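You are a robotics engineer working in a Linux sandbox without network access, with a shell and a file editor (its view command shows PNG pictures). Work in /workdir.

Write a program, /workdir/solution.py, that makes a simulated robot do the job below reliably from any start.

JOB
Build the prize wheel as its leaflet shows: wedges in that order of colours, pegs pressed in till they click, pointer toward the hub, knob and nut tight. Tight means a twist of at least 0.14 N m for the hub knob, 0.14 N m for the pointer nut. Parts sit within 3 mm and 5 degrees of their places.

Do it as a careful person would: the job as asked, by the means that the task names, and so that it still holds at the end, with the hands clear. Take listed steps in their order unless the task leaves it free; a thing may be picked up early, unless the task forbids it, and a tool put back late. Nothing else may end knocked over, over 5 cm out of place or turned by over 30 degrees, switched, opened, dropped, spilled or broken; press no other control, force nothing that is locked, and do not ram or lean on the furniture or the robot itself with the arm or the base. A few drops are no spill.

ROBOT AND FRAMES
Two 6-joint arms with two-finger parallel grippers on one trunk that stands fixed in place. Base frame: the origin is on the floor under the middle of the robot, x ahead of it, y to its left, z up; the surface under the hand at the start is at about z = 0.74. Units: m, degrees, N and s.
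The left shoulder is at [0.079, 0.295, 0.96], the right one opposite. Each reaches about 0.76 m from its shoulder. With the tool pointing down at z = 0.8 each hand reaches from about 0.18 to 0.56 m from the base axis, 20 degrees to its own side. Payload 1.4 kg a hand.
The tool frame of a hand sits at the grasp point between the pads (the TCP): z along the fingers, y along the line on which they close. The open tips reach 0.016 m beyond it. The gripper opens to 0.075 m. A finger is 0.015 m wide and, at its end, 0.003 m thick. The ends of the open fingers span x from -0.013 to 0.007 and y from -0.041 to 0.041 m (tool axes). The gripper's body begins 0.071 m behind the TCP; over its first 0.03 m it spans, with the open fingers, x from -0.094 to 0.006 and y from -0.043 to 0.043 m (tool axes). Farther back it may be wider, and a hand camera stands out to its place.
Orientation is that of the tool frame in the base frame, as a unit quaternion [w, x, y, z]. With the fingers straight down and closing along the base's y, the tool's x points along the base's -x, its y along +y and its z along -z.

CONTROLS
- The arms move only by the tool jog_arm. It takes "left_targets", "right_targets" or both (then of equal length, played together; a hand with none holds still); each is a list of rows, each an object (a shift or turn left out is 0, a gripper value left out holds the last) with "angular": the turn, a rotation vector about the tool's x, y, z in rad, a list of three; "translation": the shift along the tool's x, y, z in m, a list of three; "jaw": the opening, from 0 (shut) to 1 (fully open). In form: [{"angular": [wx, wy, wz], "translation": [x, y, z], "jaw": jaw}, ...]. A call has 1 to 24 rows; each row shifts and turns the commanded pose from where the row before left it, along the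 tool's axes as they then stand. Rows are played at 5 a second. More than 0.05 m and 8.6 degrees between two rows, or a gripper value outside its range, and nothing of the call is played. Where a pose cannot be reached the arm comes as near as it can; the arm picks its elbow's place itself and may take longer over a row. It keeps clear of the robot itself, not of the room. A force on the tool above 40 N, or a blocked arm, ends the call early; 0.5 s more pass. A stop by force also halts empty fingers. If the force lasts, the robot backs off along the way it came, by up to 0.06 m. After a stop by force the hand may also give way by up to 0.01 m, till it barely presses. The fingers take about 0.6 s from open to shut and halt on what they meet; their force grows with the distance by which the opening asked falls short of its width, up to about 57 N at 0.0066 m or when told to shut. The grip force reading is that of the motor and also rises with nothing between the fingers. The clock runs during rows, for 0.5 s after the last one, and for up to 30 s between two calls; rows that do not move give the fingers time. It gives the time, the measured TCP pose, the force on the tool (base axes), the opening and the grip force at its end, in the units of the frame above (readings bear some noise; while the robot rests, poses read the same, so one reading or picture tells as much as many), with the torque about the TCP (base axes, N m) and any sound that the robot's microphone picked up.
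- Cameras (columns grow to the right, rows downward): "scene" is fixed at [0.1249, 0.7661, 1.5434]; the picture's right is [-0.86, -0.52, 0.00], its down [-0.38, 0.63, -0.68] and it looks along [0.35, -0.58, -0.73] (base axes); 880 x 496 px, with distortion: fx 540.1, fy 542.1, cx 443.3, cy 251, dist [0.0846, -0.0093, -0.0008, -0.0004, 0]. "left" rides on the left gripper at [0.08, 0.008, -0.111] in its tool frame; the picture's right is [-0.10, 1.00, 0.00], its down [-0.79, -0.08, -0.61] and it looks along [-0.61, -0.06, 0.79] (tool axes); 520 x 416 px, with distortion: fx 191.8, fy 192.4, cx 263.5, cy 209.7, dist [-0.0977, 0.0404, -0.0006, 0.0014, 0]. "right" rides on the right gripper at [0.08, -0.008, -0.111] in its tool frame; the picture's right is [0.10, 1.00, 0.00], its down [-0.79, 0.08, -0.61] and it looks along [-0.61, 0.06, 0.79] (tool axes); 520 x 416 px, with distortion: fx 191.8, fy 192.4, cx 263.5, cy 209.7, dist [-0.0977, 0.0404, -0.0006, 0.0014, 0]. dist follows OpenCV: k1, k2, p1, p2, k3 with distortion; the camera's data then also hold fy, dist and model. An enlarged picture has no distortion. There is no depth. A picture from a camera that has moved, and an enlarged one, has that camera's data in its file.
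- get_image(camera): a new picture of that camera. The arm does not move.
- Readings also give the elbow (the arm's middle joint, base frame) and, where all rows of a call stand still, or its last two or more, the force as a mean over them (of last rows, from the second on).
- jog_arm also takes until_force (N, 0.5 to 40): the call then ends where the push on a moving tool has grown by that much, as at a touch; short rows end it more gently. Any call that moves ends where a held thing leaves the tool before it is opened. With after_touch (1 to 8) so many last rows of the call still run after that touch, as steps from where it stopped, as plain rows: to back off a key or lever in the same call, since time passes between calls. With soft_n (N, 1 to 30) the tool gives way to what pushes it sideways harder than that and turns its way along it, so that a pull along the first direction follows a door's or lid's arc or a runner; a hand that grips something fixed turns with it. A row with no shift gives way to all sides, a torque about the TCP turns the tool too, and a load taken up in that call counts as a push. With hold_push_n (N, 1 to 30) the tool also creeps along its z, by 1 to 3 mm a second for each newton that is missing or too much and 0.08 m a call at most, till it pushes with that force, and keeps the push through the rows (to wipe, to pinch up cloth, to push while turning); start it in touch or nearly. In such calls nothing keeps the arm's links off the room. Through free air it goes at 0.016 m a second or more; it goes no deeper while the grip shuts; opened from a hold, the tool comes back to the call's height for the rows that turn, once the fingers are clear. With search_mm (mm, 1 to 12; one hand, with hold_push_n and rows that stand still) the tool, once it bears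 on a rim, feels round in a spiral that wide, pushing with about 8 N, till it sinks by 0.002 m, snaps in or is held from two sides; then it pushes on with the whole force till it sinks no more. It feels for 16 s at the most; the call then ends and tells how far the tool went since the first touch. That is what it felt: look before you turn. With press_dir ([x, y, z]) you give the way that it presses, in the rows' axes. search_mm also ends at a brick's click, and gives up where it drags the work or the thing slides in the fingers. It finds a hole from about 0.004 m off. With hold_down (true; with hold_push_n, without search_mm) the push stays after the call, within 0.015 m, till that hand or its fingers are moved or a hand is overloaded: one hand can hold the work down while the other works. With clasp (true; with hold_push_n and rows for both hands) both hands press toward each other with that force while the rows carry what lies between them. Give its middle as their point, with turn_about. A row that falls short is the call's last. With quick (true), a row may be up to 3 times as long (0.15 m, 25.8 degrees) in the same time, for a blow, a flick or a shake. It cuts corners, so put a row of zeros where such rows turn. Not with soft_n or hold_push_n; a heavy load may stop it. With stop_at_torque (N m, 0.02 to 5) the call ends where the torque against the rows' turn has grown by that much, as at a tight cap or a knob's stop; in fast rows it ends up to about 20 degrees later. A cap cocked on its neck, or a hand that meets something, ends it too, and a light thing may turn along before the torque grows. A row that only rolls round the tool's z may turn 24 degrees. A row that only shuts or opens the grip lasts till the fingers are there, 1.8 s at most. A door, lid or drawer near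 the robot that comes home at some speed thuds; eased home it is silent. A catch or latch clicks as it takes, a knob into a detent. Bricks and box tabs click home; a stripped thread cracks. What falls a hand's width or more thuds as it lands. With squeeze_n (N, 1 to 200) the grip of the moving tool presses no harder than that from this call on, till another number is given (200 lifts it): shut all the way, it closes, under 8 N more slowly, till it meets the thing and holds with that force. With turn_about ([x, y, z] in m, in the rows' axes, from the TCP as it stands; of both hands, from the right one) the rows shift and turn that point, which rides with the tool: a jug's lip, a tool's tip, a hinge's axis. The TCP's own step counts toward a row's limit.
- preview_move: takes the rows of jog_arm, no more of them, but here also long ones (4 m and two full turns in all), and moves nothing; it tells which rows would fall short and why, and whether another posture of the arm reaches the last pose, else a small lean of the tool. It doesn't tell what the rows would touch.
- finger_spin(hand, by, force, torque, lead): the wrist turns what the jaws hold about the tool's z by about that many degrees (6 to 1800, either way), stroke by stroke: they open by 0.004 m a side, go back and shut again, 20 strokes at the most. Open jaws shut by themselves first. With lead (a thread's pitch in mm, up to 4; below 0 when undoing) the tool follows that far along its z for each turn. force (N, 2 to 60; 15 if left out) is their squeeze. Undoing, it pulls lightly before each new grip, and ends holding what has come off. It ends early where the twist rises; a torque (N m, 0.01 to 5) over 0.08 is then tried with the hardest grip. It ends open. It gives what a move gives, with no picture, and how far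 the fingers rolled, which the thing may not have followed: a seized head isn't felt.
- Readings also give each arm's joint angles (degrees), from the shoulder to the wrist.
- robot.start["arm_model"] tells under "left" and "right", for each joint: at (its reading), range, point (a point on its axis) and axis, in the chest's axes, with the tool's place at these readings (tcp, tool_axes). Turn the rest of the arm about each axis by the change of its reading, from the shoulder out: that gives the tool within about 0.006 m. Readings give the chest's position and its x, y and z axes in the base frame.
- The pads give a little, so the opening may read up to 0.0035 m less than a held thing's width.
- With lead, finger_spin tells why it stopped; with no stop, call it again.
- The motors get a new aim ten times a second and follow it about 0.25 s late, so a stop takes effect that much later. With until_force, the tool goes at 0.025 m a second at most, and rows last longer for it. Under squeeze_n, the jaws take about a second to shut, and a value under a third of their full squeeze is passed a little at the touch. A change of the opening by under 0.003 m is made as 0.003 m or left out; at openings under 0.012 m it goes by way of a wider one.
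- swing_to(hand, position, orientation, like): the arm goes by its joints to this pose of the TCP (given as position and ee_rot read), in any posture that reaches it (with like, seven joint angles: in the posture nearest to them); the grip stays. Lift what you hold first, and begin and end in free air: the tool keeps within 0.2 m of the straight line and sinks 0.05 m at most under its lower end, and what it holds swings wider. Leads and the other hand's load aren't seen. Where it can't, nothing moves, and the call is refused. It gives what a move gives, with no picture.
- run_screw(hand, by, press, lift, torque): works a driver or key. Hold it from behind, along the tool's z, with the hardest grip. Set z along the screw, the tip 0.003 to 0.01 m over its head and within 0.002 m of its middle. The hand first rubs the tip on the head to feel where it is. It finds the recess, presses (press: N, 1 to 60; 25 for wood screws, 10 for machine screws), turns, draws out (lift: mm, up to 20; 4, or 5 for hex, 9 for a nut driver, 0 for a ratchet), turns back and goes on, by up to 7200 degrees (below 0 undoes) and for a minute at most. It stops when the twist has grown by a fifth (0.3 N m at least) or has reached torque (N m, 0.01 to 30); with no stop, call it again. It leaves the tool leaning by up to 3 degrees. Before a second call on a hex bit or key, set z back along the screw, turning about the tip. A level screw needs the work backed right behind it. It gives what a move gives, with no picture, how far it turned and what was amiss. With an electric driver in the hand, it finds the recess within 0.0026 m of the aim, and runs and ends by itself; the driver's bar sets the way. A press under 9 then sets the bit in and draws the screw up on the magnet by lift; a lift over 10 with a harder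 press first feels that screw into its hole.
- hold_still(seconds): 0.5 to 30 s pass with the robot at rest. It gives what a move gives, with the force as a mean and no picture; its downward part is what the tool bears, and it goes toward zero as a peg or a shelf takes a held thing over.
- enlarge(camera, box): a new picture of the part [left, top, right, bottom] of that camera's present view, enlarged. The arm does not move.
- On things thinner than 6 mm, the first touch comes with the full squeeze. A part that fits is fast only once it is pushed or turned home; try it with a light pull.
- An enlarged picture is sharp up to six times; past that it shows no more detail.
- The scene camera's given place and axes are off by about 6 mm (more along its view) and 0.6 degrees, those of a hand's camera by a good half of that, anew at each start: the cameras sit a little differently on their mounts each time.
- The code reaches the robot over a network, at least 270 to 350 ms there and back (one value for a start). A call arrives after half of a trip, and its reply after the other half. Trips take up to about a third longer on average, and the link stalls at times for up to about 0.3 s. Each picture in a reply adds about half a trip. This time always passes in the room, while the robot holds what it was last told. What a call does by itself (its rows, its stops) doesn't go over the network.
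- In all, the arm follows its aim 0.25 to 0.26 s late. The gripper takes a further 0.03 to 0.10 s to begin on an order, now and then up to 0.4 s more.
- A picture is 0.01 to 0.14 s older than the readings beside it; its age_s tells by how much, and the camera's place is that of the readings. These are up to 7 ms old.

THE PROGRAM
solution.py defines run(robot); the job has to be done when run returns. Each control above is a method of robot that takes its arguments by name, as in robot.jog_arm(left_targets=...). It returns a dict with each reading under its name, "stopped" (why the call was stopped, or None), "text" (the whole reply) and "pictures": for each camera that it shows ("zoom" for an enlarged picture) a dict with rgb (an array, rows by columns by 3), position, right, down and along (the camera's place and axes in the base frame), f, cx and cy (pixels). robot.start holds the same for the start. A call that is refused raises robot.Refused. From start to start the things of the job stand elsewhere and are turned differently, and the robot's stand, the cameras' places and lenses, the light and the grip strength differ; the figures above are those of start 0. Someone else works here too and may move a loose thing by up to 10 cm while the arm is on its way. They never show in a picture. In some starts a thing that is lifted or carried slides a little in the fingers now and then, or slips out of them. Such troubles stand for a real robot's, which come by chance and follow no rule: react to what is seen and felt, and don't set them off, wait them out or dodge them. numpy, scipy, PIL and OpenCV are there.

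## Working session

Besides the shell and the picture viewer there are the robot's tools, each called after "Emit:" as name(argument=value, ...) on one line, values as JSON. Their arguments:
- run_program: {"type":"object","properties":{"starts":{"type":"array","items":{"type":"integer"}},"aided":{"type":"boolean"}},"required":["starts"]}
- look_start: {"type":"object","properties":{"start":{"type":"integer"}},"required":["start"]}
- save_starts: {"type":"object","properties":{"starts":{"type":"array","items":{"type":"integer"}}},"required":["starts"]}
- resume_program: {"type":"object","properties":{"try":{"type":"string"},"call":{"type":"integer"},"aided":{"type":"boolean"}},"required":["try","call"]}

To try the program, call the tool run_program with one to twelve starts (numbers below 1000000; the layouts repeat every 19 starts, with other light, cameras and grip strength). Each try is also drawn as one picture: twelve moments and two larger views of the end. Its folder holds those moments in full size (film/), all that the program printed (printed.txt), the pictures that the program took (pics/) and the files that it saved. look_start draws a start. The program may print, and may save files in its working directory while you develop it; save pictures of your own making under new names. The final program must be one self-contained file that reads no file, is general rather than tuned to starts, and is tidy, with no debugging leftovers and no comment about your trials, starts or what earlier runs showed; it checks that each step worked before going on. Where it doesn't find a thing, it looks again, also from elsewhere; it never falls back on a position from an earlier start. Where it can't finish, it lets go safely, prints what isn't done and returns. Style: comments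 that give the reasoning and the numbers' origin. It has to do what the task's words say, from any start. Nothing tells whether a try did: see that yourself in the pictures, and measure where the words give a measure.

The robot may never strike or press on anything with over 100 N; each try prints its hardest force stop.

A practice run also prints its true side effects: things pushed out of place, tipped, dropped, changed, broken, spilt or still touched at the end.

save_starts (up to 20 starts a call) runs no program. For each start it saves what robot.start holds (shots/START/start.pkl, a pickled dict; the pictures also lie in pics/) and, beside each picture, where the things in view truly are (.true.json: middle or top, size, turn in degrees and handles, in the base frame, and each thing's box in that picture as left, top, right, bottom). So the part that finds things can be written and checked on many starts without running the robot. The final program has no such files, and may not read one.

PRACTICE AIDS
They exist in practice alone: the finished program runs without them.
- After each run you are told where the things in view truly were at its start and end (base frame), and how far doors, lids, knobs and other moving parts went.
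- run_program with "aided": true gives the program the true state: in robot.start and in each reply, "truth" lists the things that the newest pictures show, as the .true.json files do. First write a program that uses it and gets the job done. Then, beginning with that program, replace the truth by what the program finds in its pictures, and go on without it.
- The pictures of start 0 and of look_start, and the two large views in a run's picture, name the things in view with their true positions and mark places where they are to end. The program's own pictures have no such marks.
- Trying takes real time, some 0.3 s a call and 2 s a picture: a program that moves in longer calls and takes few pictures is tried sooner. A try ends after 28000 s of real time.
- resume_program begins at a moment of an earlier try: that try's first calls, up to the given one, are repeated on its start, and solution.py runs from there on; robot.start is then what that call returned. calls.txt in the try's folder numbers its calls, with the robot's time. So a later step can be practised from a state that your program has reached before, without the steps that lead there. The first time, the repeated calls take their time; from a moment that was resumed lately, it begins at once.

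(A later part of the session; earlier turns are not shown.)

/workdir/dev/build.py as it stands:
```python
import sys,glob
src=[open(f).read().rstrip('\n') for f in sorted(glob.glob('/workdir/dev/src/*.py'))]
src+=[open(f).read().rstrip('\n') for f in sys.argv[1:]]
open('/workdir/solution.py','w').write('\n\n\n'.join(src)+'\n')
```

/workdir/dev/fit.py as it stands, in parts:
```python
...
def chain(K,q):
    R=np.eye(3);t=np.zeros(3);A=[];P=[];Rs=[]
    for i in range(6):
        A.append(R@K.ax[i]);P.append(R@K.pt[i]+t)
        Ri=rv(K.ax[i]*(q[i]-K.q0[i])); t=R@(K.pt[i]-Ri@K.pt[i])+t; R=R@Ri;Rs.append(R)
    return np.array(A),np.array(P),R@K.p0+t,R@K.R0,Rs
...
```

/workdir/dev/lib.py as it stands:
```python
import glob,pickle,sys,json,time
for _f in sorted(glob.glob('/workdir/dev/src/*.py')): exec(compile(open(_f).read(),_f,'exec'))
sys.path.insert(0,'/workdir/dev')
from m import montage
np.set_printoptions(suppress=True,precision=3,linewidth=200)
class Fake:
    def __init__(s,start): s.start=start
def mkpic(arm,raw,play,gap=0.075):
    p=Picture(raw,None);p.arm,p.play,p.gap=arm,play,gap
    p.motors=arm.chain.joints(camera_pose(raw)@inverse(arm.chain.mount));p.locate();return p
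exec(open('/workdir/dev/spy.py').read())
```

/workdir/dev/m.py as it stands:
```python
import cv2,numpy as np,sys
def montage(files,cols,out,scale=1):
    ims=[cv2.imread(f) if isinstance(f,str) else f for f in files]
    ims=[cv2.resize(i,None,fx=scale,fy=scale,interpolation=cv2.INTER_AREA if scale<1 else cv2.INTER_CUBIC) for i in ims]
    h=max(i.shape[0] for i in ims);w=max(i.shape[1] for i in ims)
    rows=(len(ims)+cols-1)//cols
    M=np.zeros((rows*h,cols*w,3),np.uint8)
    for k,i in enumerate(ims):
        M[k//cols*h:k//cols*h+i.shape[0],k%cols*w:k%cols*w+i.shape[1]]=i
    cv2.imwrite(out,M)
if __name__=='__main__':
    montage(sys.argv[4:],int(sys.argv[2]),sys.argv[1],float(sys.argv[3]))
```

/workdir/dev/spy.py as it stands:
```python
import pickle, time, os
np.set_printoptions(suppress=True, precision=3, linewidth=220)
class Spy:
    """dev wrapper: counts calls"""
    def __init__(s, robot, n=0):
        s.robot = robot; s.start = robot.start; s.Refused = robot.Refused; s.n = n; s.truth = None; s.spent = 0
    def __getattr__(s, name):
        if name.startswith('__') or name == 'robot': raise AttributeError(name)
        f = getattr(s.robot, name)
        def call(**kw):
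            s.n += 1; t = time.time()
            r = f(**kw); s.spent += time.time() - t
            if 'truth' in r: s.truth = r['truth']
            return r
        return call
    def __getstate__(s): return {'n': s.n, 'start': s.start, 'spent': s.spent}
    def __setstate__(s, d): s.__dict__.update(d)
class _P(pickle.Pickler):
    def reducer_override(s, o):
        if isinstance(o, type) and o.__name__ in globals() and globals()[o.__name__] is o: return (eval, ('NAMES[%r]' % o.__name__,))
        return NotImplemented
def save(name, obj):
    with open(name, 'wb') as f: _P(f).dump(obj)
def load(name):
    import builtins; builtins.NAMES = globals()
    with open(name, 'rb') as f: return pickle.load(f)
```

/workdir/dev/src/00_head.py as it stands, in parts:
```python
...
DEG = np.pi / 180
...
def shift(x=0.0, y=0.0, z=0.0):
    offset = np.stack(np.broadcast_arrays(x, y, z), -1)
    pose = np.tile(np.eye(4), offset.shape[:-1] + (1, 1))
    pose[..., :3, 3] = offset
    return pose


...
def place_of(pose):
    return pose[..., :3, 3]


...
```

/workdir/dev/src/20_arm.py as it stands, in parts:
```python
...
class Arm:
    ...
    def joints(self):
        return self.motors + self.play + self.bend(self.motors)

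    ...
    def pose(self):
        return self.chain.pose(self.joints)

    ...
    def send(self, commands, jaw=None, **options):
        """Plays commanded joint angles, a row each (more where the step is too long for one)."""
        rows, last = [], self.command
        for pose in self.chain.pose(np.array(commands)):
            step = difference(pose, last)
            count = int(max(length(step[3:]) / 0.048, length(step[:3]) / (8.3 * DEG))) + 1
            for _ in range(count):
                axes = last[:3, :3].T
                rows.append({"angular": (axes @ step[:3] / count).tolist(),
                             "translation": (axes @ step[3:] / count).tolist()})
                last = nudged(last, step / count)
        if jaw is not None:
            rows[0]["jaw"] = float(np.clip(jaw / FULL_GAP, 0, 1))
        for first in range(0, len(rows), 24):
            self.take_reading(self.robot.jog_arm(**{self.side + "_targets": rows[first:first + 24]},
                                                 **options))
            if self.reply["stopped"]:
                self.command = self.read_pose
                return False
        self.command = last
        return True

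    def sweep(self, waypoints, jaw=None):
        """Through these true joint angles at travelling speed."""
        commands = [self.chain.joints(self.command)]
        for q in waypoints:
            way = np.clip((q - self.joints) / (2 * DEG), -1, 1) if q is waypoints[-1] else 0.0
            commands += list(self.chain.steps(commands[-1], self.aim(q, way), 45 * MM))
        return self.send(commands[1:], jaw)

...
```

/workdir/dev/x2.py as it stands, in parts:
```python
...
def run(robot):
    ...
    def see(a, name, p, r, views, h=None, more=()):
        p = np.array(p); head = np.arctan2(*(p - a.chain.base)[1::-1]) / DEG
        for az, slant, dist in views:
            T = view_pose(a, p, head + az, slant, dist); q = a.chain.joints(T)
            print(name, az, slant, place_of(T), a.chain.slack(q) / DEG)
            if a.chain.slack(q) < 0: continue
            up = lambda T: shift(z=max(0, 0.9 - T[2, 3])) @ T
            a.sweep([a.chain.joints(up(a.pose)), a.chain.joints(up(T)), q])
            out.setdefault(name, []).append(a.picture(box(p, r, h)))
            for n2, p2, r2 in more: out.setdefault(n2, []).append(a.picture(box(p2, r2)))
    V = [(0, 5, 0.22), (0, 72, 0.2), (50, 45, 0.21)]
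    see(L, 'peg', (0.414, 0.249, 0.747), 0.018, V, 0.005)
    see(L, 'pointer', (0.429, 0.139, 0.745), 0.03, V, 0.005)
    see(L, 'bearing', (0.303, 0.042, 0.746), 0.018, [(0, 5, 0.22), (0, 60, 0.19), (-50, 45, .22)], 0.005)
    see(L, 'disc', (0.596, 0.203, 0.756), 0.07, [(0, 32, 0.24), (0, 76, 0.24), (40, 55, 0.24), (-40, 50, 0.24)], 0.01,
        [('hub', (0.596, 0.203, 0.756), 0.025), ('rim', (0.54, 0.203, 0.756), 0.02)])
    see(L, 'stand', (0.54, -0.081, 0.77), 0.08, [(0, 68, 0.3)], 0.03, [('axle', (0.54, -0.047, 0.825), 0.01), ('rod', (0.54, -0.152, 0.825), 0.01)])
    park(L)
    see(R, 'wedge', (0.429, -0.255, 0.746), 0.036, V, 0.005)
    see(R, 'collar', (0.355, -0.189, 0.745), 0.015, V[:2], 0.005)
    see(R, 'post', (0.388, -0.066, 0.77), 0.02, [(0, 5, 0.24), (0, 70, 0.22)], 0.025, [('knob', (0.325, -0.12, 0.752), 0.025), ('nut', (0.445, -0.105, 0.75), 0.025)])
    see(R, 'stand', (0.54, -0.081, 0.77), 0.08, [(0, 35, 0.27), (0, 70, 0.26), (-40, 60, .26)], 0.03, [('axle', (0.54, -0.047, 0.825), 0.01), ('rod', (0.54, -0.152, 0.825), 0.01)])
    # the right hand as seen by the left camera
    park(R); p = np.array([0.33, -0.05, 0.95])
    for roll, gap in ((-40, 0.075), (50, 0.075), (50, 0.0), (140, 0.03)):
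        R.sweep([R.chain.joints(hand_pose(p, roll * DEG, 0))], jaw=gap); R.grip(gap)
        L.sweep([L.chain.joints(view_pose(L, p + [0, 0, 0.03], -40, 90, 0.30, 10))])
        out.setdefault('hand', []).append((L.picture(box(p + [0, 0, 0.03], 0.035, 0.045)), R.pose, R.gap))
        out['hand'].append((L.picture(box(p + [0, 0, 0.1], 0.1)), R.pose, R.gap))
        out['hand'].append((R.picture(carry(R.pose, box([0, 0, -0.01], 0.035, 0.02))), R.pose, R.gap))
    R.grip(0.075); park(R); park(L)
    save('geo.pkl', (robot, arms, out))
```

View /workdir/dev/a.png

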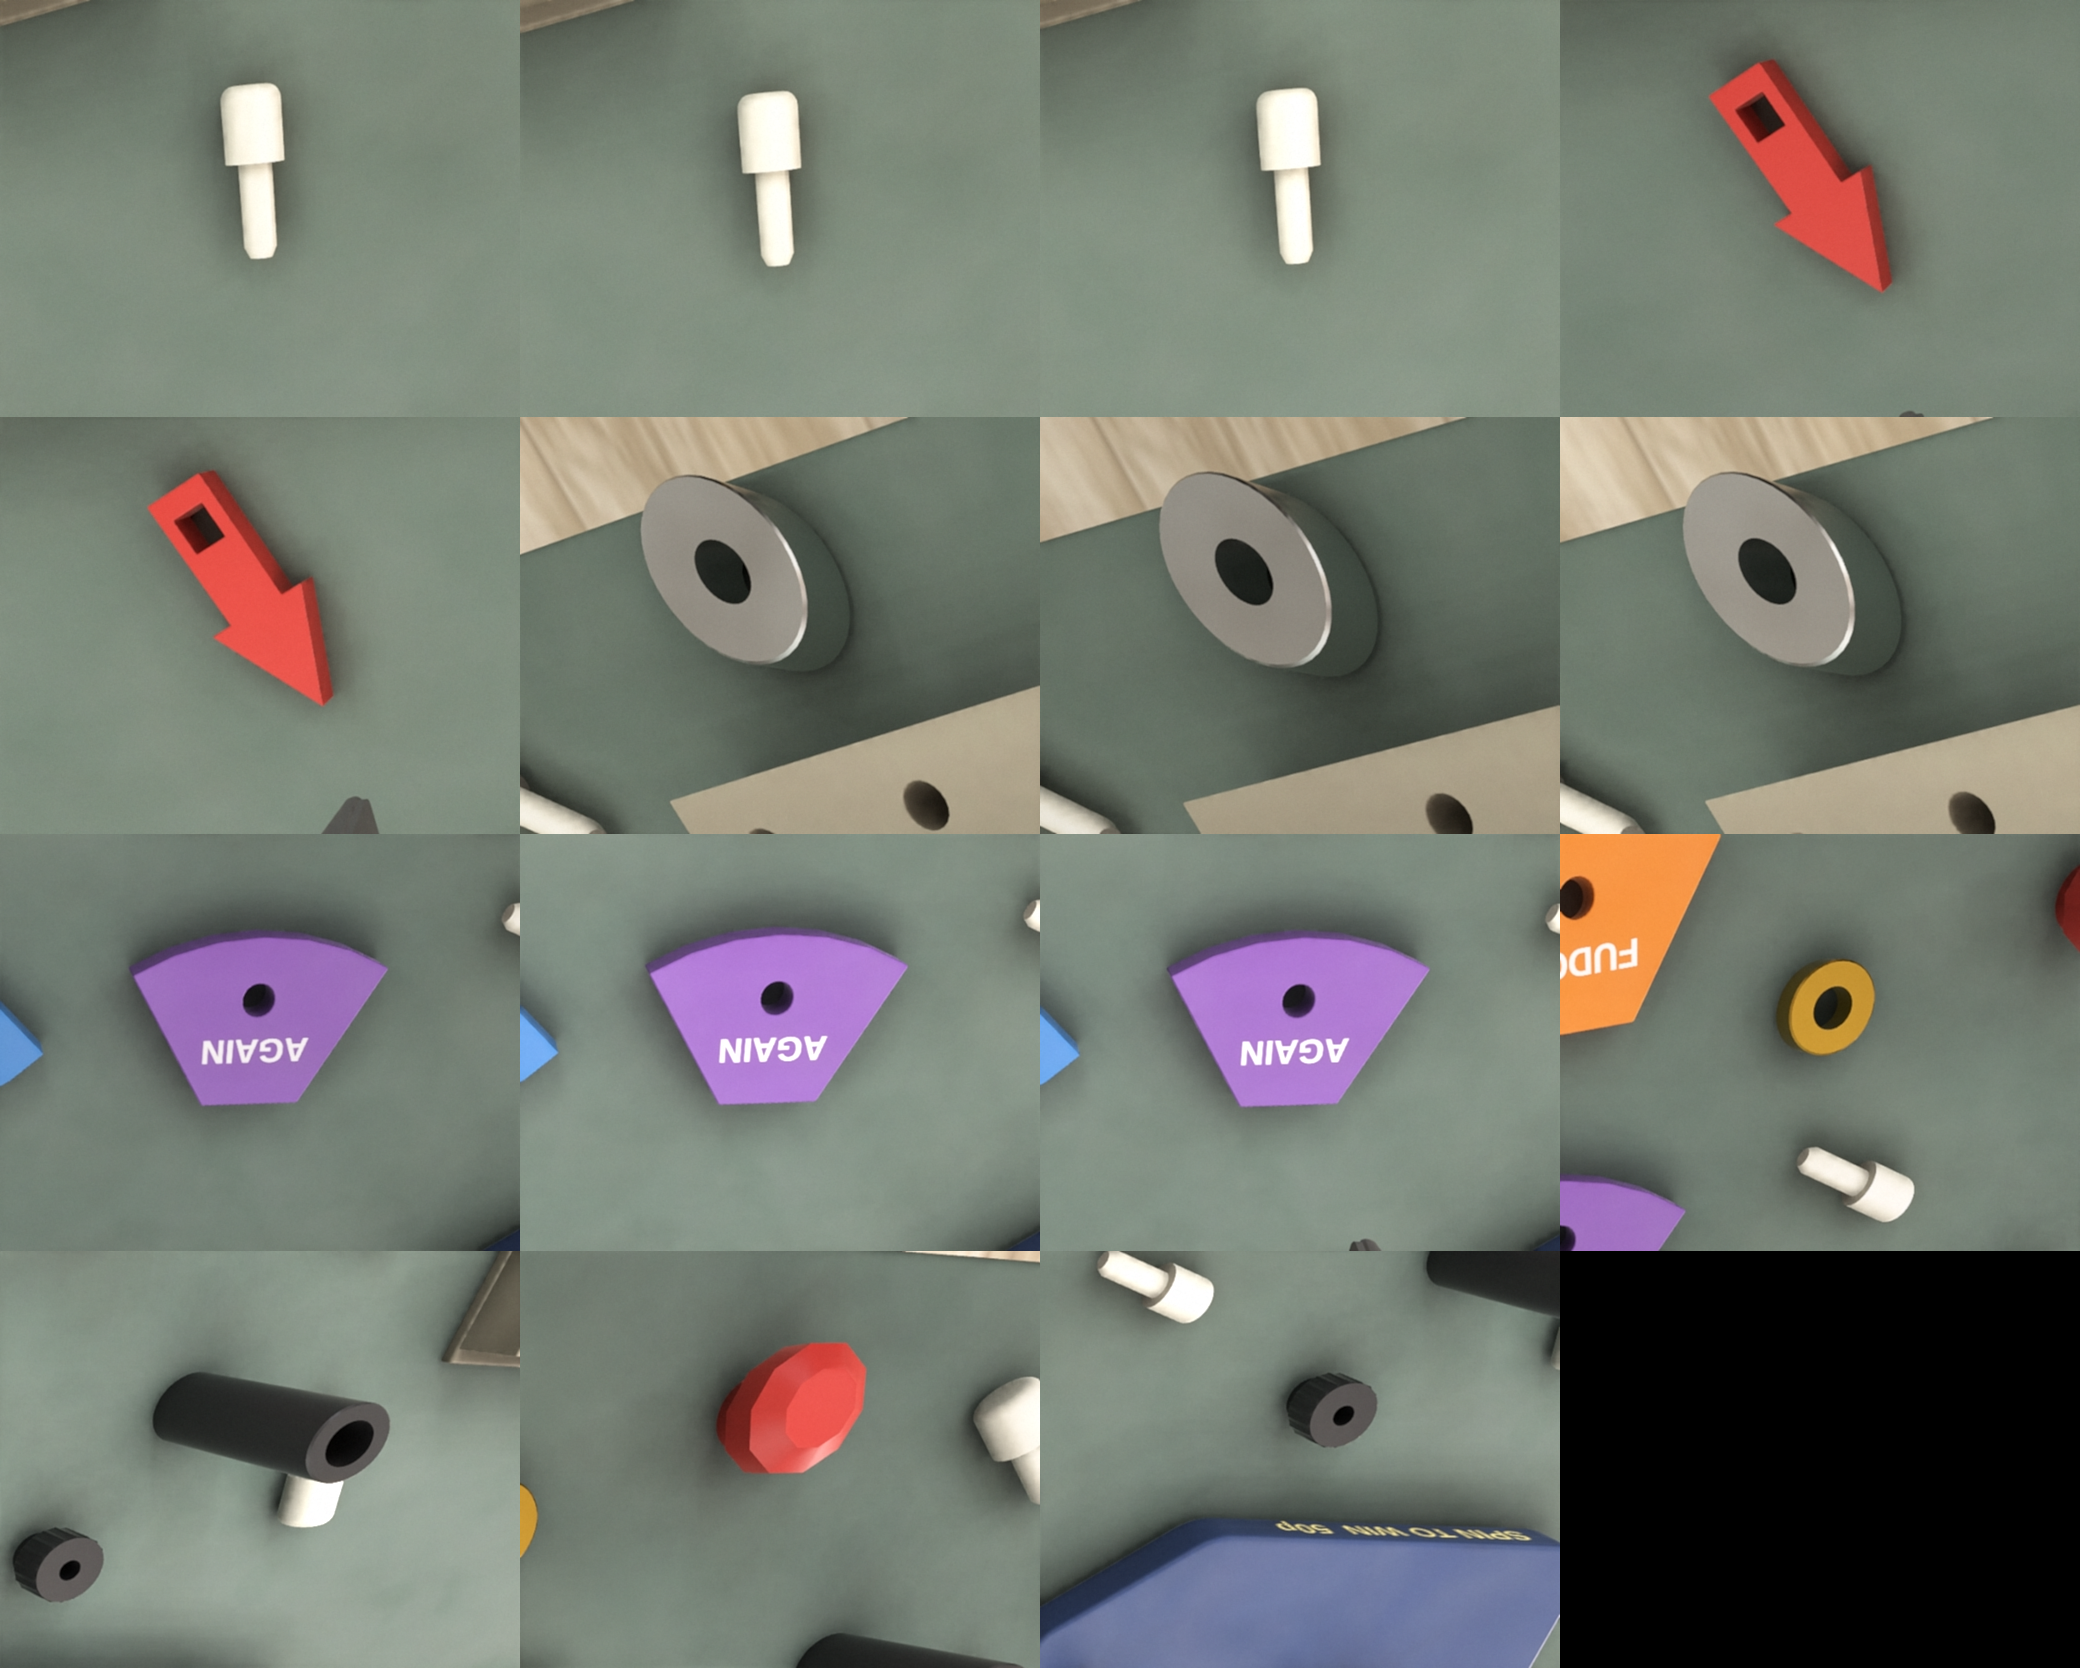

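View /workdir/dev/b.png

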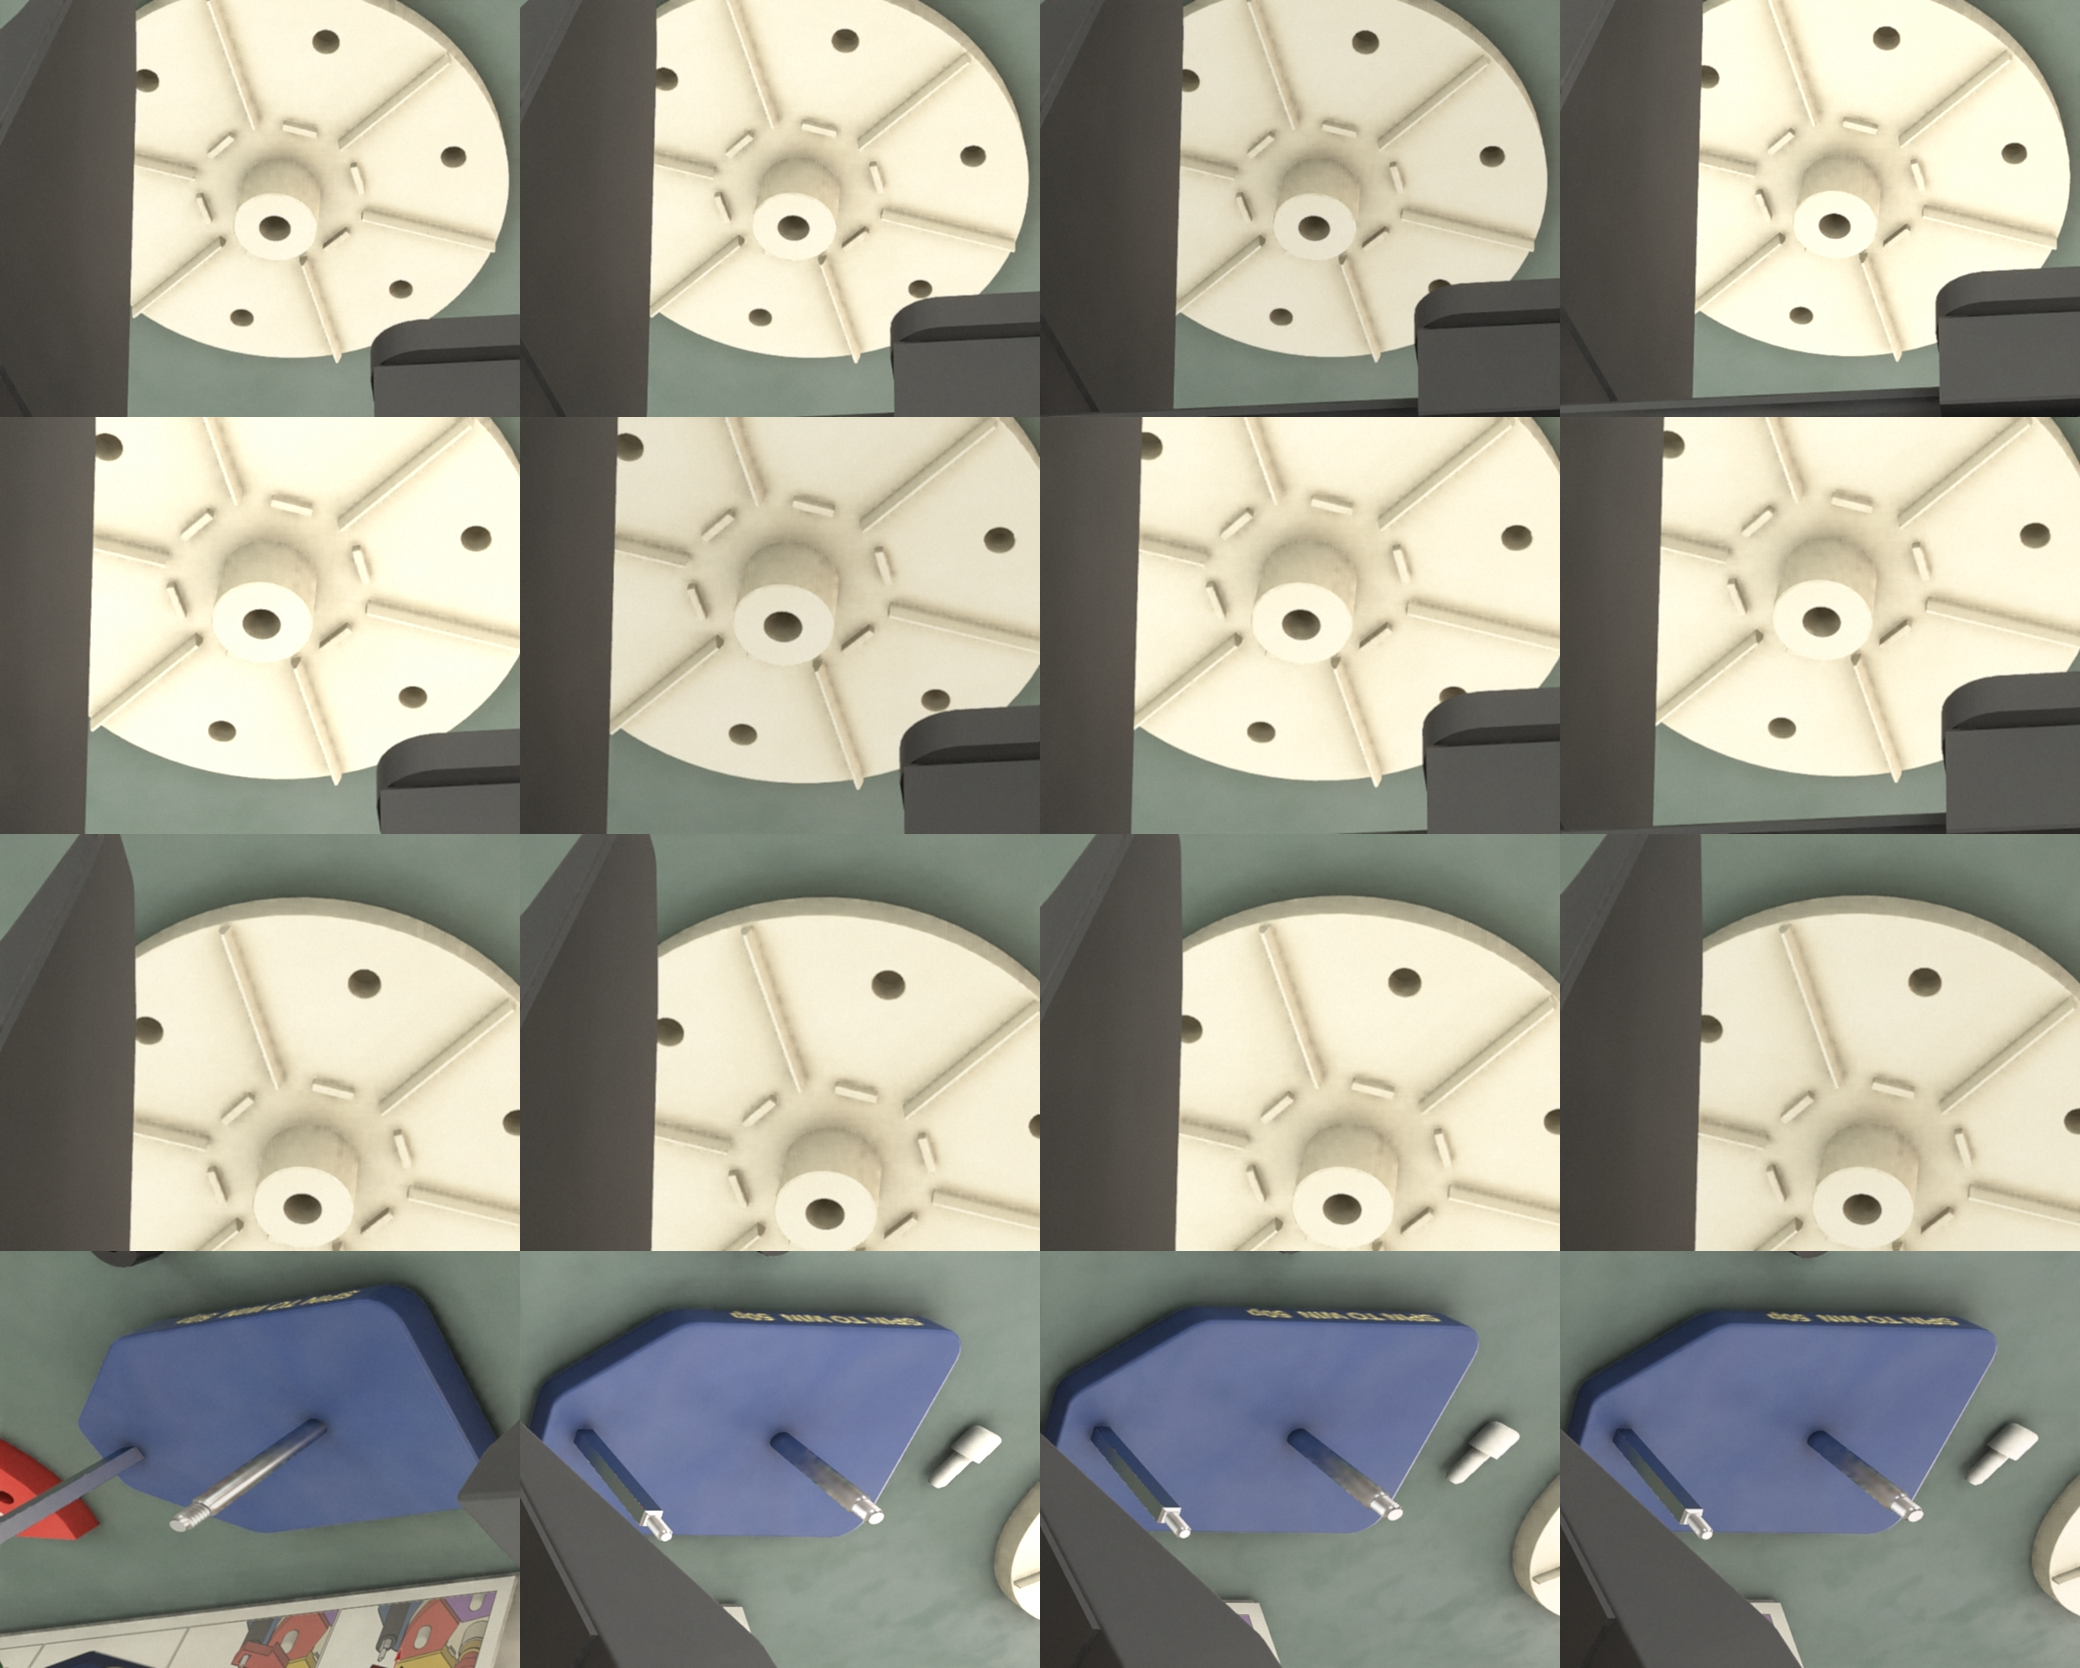

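View /workdir/dev/c.png

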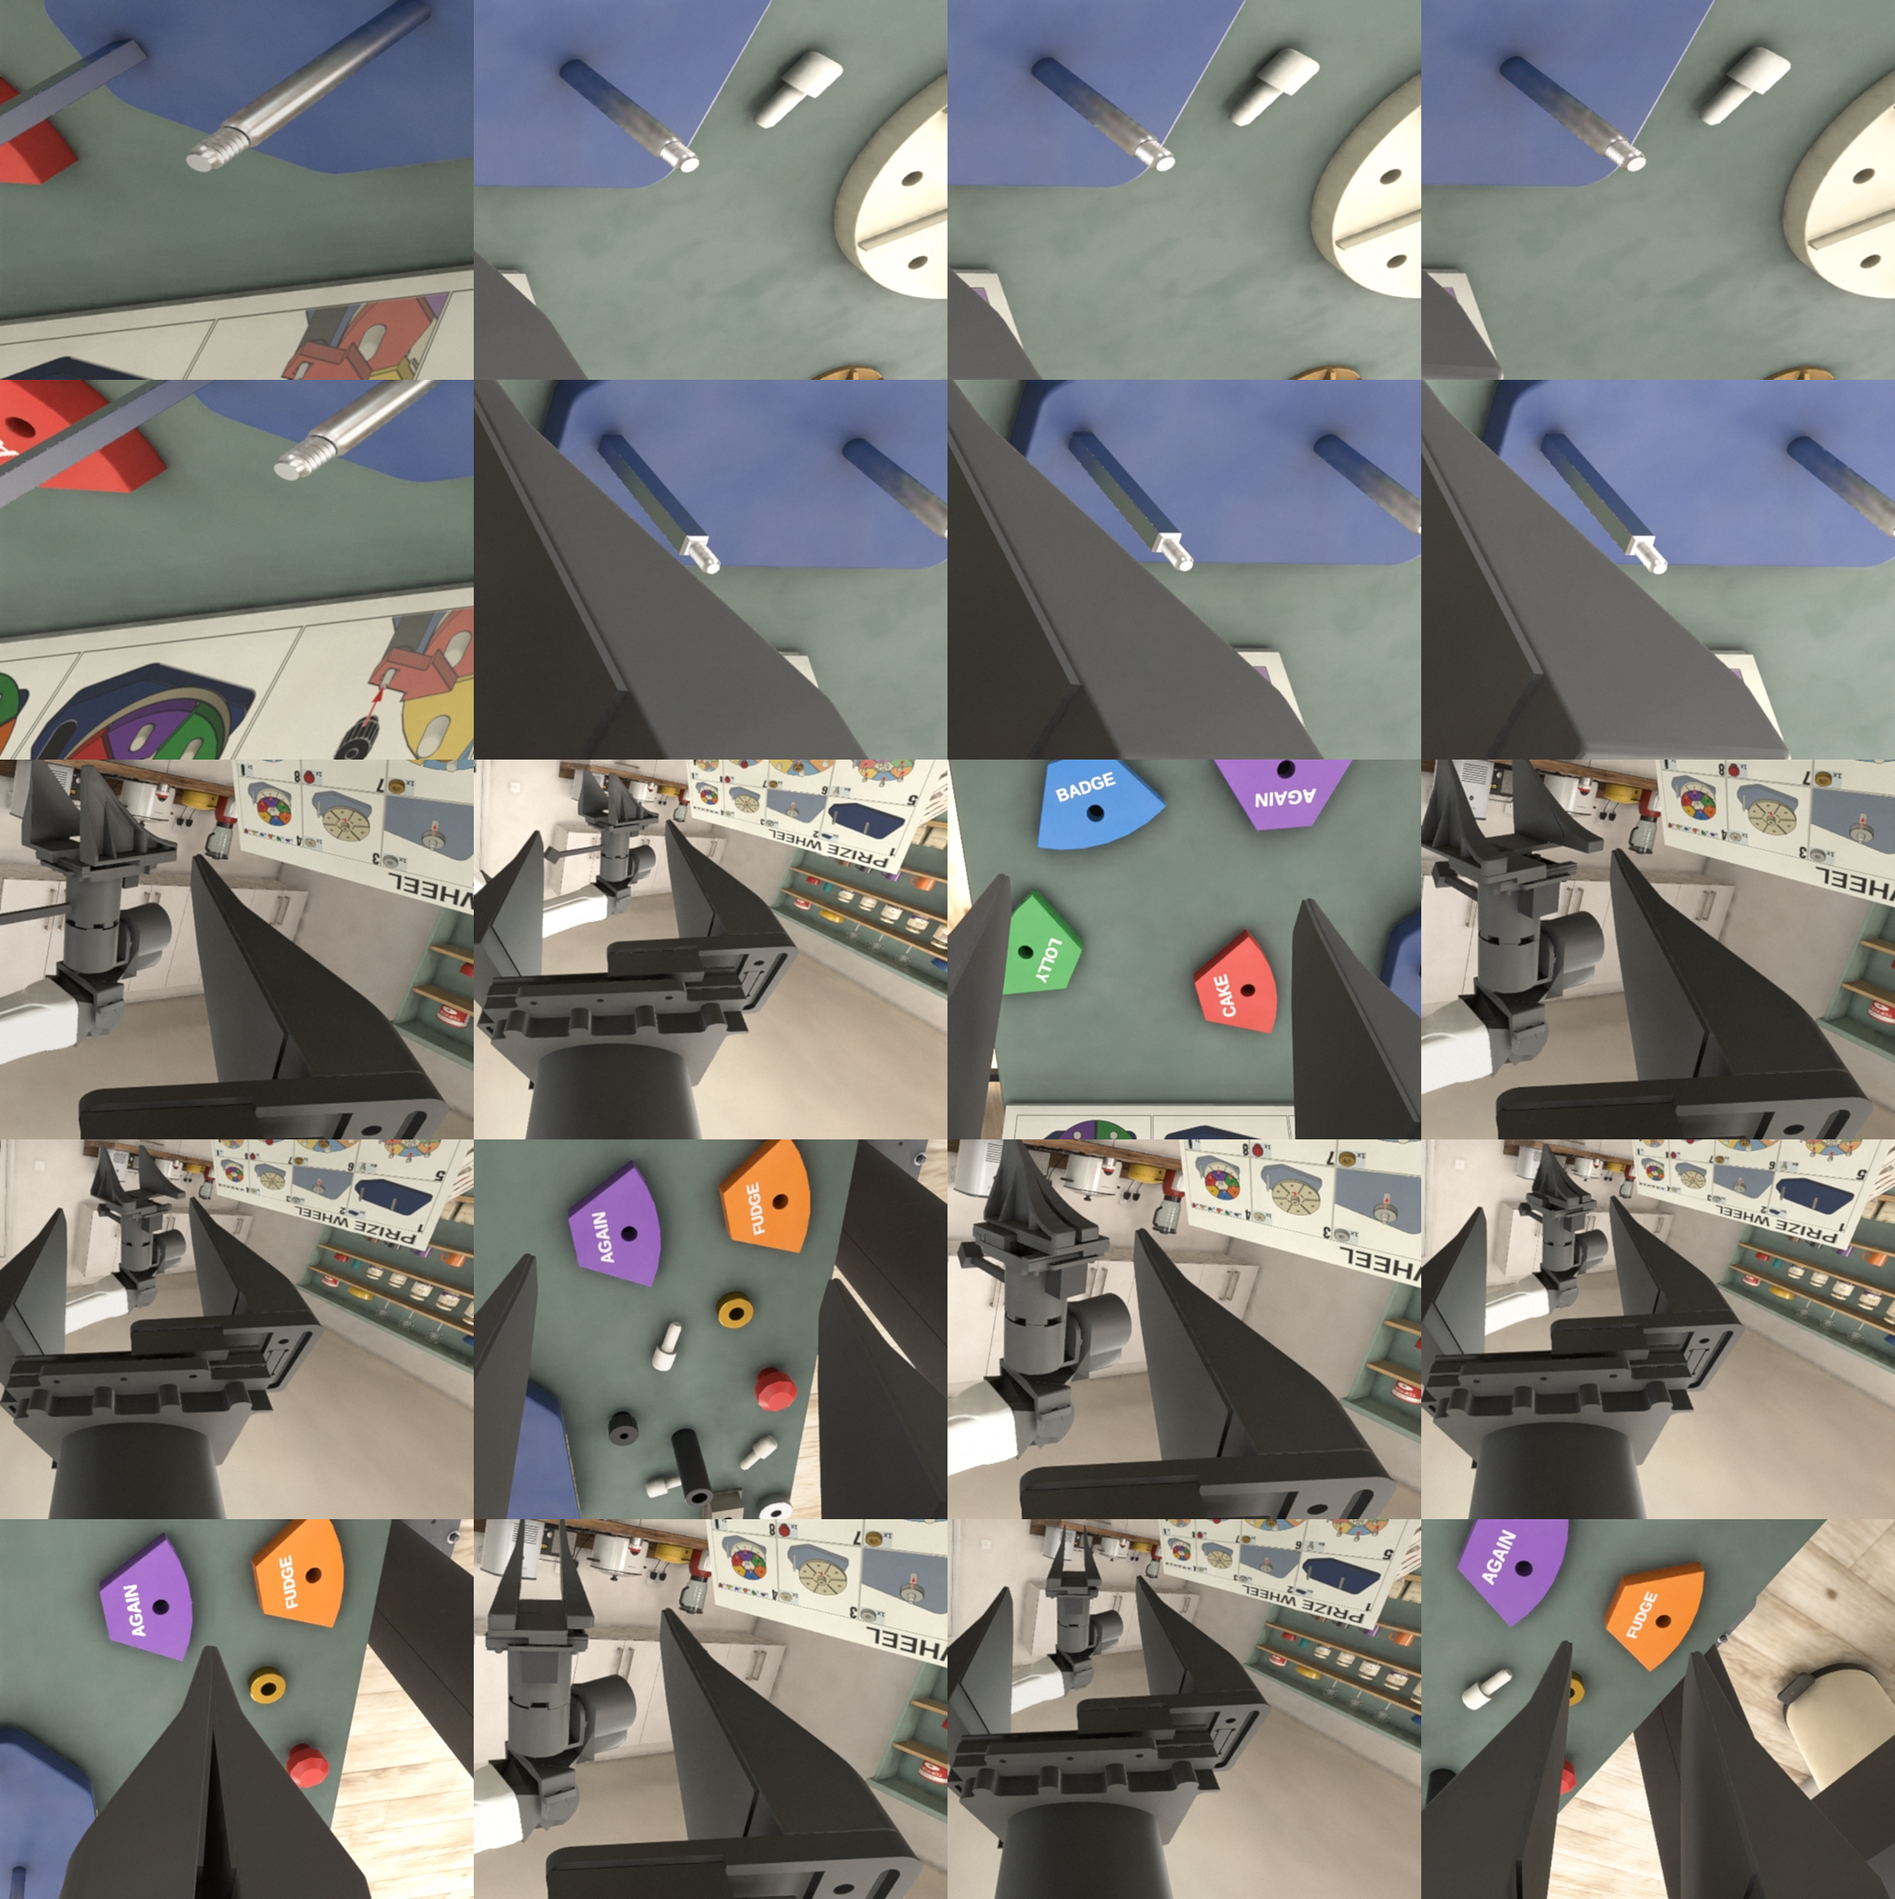

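```bash
cd /workdir; sed -n 50,75p runs/012_start1/calls.txt | cut -c1-200; cat > dev/t.py <<'E'
exec(open('dev/lib.py').read())
r,arms,out=load('runs/012_start1/geo.pkl')
for k in('peg','pointer','disc','wedge'):
    for p in out[k]: print(k,place_of(p.tool),p.joints/DEG)
print(r.n,arms[0].reply['text'])
E
python3 dev/t.py
```

```text
50 74.4 s get_image
51 76.6 s jog_arm
52 79.3 s jog_arm
53 79.6 s enlarge
54 80.8 s jog_arm
55 81.0 s enlarge
56 82.2 s jog_arm
57 82.5 s enlarge
58 83.9 s jog_arm
59 84.2 s enlarge
60 85.4 s jog_arm
61 85.7 s enlarge
62 86.9 s jog_arm
63 87.2 s enlarge
64 88.3 s jog_arm
65 88.6 s enlarge
66 89.8 s jog_arm
67 90.1 s enlarge
68 91.3 s jog_arm
69 91.6 s enlarge
70 92.0 s enlarge
71 92.5 s enlarge
72 93.7 s jog_arm
73 94.0 s enlarge
74 94.4 s enlarge
75 94.9 s enlarge
peg [0.452 0.234 0.91 ] [-9.259 51.613 48.488 88.906  0.45  -0.968]
peg [0.453 0.233 0.911] [-9.35  51.692 48.11  89.031  0.483 -0.987]
peg [0.451 0.234 0.905] [-9.264 52.384 48.451 88.995  0.556 -0.973]
pointer [0.451 0.234 0.904] [-9.325 52.587 48.469 88.991  0.54  -0.983]
pointer [0.449 0.234 0.896] [-9.349 53.674 48.704 88.952  0.46  -1.029]
disc [0.449 0.255 0.89 ] [-6.356 54.32  49.27  88.977  0.166 -1.309]
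disc [0.445 0.256 0.888] [-6.28  54.191 50.307 88.903  0.11  -1.34 ]
disc [0.444 0.257 0.887] [-6.264 54.327 50.595 89.059 -0.12  -1.368]
disc [0.441 0.258 0.886] [-6.244 54.113 51.318 88.938 -0.095 -1.336]
wedge [ 0.409 -0.335  0.967] [-5.993 35.281 62.883 88.808 -1.699 -4.4  ]
wedge [ 0.408 -0.335  0.967] [-5.919 35.26  62.977 88.944 -1.563 -4.375]
wedge [ 0.408 -0.337  0.963] [-6.014 35.883 63.046 89.01  -1.154 -4.344]
140 t: 152.7
left_position: [0.4456, 0.2653, 0.8939]
left_ee_rot: [-0.102, 0.071, 0.992, 0.018]
left_contact_force: [-5.7, 1.0, -0.8]
left_moment: [0.0, -0.06, -0.05]
left_finger_gap: 0.075
left_grasp_force: 0.1
left_joint angles: [6.1, 51.6, 0.0, 53.1, 87.1, 91.7, -1.9]
left_elbow: [0.2861, 0.2759, 1.1239]
left hand out of reach, approached as far as the arm can: row 16 (row 16: joint 4 at its end (1 is at the shoulder); short by 0.007 m and 2.0 degrees)
right_position: [0.4226, -0.4717, 0.9647]
right_ee_rot: [-0.064, -0.62, 0.782, 0.019]
right_contact_force: [-5.0, 1.5, -1.3]
right_moment: [0.03, -0.08, 0.04]
right_finger_gap: 0.0749
right_grasp_force: 0.1
right_joint angles: [-17.1, 33.9, 0.0, 65.1, 87.0, 94.8, -93.7]
right_elbow: [0.2199, -0.349, 1.1789]
left joints allow a turn about the tool's z of: [120.0, -120.0]
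chest position: [0.0001, 0.0001, 0.9602]
chest axes: [[1.0, 0.0, 0.0], [0.0, 1.0, 0.0], [0.0, 0.0, 1.0]]
```

```bash
cd /workdir; python3 - <<'E'
p='dev/src/20_arm.py';s=open(p).read()
s=s.replace('''            if self.reply["stopped"]:
''','''            if self.reply["stopped"] or "out of reach" in self.reply["text"]:
''')
open(p,'w').write(s)
p='dev/x2.py';s=open(p).read()
s=s.replace('''            up = lambda T: shift(z=max(0, 0.9 - T[2, 3])) @ T
            a.sweep([a.chain.joints(up(a.pose)), a.chain.joints(up(T)), q])
''','''            up = lambda q: q - [0, max(0, 0.9 - a.chain.pose(q)[2, 3]) / 0.4, 0, 0, 0, 0]
            if not a.sweep([up(a.joints), up(q), q]): print(a.reply['text'])
''').replace("< 0: continue","< 3 * DEG: continue")
s=s.replace("V = [(0, 5, 0.22), (0, 72, 0.2), (50, 45, 0.21)]","V = [(0, 15, 0.21), (0, 68, 0.19), (55, 50, 0.2)]")
s=s.replace("[(0, 5, 0.24), (0, 70, 0.22)]","[(0, 20, 0.23), (0, 74, 0.22), (-50, 65, 0.22)]").replace("V[:2], 0.005)","[(0, 10, 0.21), (0, 60, 0.19), (55, 55, 0.2)], 0.005)")
s=s.replace("for roll, gap in ((-40, 0.075), (50, 0.075), (50, 0.0), (140, 0.03)):","for roll, gap in ((-40, 0.03), (50, 0.03), (50, 0.0), (140, 0.03), (140, 0.075)):")
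s=s.replace("-40, 90, 0.30, 10)","-40, 85, 0.27, 10)")
open(p,'w').write(s)
E
python3 dev/build.py dev/spy.py dev/x2.py
```

```text
(no output)
```

Emit:
resume_program(try="011_start1", call=51)

```text
start 1: the program ran to its end; ended at 232 s after 109 calls; force stops 0; side effects: none; picture: runs/013_start1/film.png
truly, at the start (base frame, m): wheel stand middle [0.54, -0.081, 0.79], turned -90.0 degrees; thrust bearing middle [0.303, 0.042, 0.746], turned 5.0 degrees; wheel disc middle [0.596, 0.203, 0.756], turned 154.0 degrees; prize wedge middle [0.563, -0.271, 0.746], turned 106.0 degrees; prize wedge middle [0.349, -0.373, 0.746], turned 12.0 degrees; prize wedge middle [0.439, -0.36, 0.746], turned 18.0 degrees; prize wedge middle [0.34, -0.266, 0.746], turned -167.0 degrees; prize wedge middle [0.536, -0.399, 0.746], turned -113.0 degrees; prize wedge middle [0.429, -0.255, 0.746], turned -175.0 degrees; hub collar middle [0.355, -0.189, 0.745], turned 147.0 degrees; pointer post middle [0.388, -0.066, 0.77], turned 37.0 degrees; pointer middle [0.429, 0.139, 0.745], turned -164.0 degrees; wheel peg middle [0.327, -0.04, 0.747], turned 144.0 degrees; wheel peg middle [0.557, 0.063, 0.747], turned 164.0 degrees; wheel peg middle [0.414, 0.249, 0.747], turned 85.0 degrees; wheel peg middle [0.4, -0.167, 0.747], turned 159.0 degrees
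truly, at the end (base frame, m): wheel stand middle [0.54, -0.081, 0.79], turned -90.0 degrees; thrust bearing middle [0.303, 0.042, 0.746], turned 5.0 degrees; wheel disc middle [0.596, 0.203, 0.756], turned 154.0 degrees; prize wedge middle [0.563, -0.271, 0.746], turned 106.0 degrees; prize wedge middle [0.349, -0.373, 0.746], turned 12.0 degrees; prize wedge middle [0.439, -0.36, 0.746], turned 18.0 degrees; prize wedge middle [0.34, -0.266, 0.746], turned -167.0 degrees; prize wedge middle [0.536, -0.399, 0.746], turned -113.0 degrees; prize wedge middle [0.429, -0.255, 0.746], turned -175.0 degrees; hub collar middle [0.355, -0.189, 0.745], turned 147.0 degrees; pointer post middle [0.388, -0.066, 0.77], turned 37.0 degrees; pointer middle [0.429, 0.139, 0.745], turned -164.0 degrees; wheel peg middle [0.327, -0.04, 0.747], turned 144.0 degrees; wheel peg middle [0.557, 0.063, 0.747], turned 164.0 degrees; wheel peg middle [0.414, 0.249, 0.747], turned 85.0 degrees; wheel peg middle [0.4, -0.167, 0.747], turned 159.0 degrees
peg 0 15 [0.437 0.236 0.837] 31.526104755814863
peg 0 68 [0.375 0.245 0.814] 12.121727595842511
peg 55 50 [0.405 0.225 0.829] 53.491731234238216
pointer 0 15 [0.448 0.121 0.835] 23.526336788099417
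pointer 0 68 [0.39  0.146 0.812] 22.32422598145849
pointer 55 50 [0.414 0.119 0.827] 56.055001079665935
bearing 0 5 [0.323 0.007 0.84 ] 12.904299206981454
bearing 0 60 [0.276 0.057 0.817] 21.224956495641415
bearing -50 45 [0.297 0.073 0.844] 49.28396658871858
disc 0 32 [0.576 0.197 0.875] 13.565921936399013
disc 0 76 [0.5   0.211 0.829] 36.87233418855082
disc 40 55 [0.546 0.163 0.858] 57.56459867279447
disc -40 50 [0.554 0.239 0.863] 53.9811237206326
stand 0 68 [ 0.424 -0.001  0.878] 53.11137836731015
wedge 0 15 [ 0.453 -0.241  0.836] 29.331394864576474
wedge 0 68 [ 0.39  -0.248  0.813] 15.48005817366203
wedge 55 50 [ 0.408 -0.27   0.828] 51.7322002282975
collar 0 10 [ 0.382 -0.167  0.832] 30.276868333025046
collar 0 60 [ 0.325 -0.188  0.817] 12.8284476188673
collar 55 55 [ 0.337 -0.215  0.825] 36.32978275777599
post 0 20 [ 0.39  -0.05   0.881] 25.935958027491353
post 0 74 [ 0.322 -0.099  0.841] 11.078453285108726
post -50 65 [ 0.331 -0.04   0.852] 40.92516858492256
stand 0 35 [ 0.498 -0.088  0.912] 33.072317006270964
stand 0 70 [ 0.439 -0.115  0.86 ] 37.02200029306359
stand -40 60 [ 0.458 -0.046  0.877] 51.69624865432798
```

```bash
cd /workdir; cat >> dev/lib.py <<'E'
def sheet(ims,cols,f='dev/a.png',size=(520,417)):
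    ims=[cv2.resize(np.ascontiguousarray(i),size,interpolation=cv2.INTER_AREA)[:,:,::-1] for i in ims]
    while len(ims)%cols: ims.append(ims[0]*0)
    cv2.imwrite(f,np.vstack([np.hstack(ims[i:i+cols]) for i in range(0,len(ims),cols)]))
E
cat > dev/t.py <<'E'
exec(open('dev/lib.py').read())
r,arms,out=load('runs/013_start1/geo.pkl')
sheet([out[k][i].rgb for k,i in(('peg',1),('peg',2),('pointer',1),('bearing',1),('collar',1),('post',1),('knob',1),('nut',1),('hub',1),('rim',1),('axle',2),('rod',2))]+[out['hand'][i][0].rgb for i in(0,3,9,1)],4,'dev/a.png')
E
python3 dev/t.py
```

```text
(no output)
```

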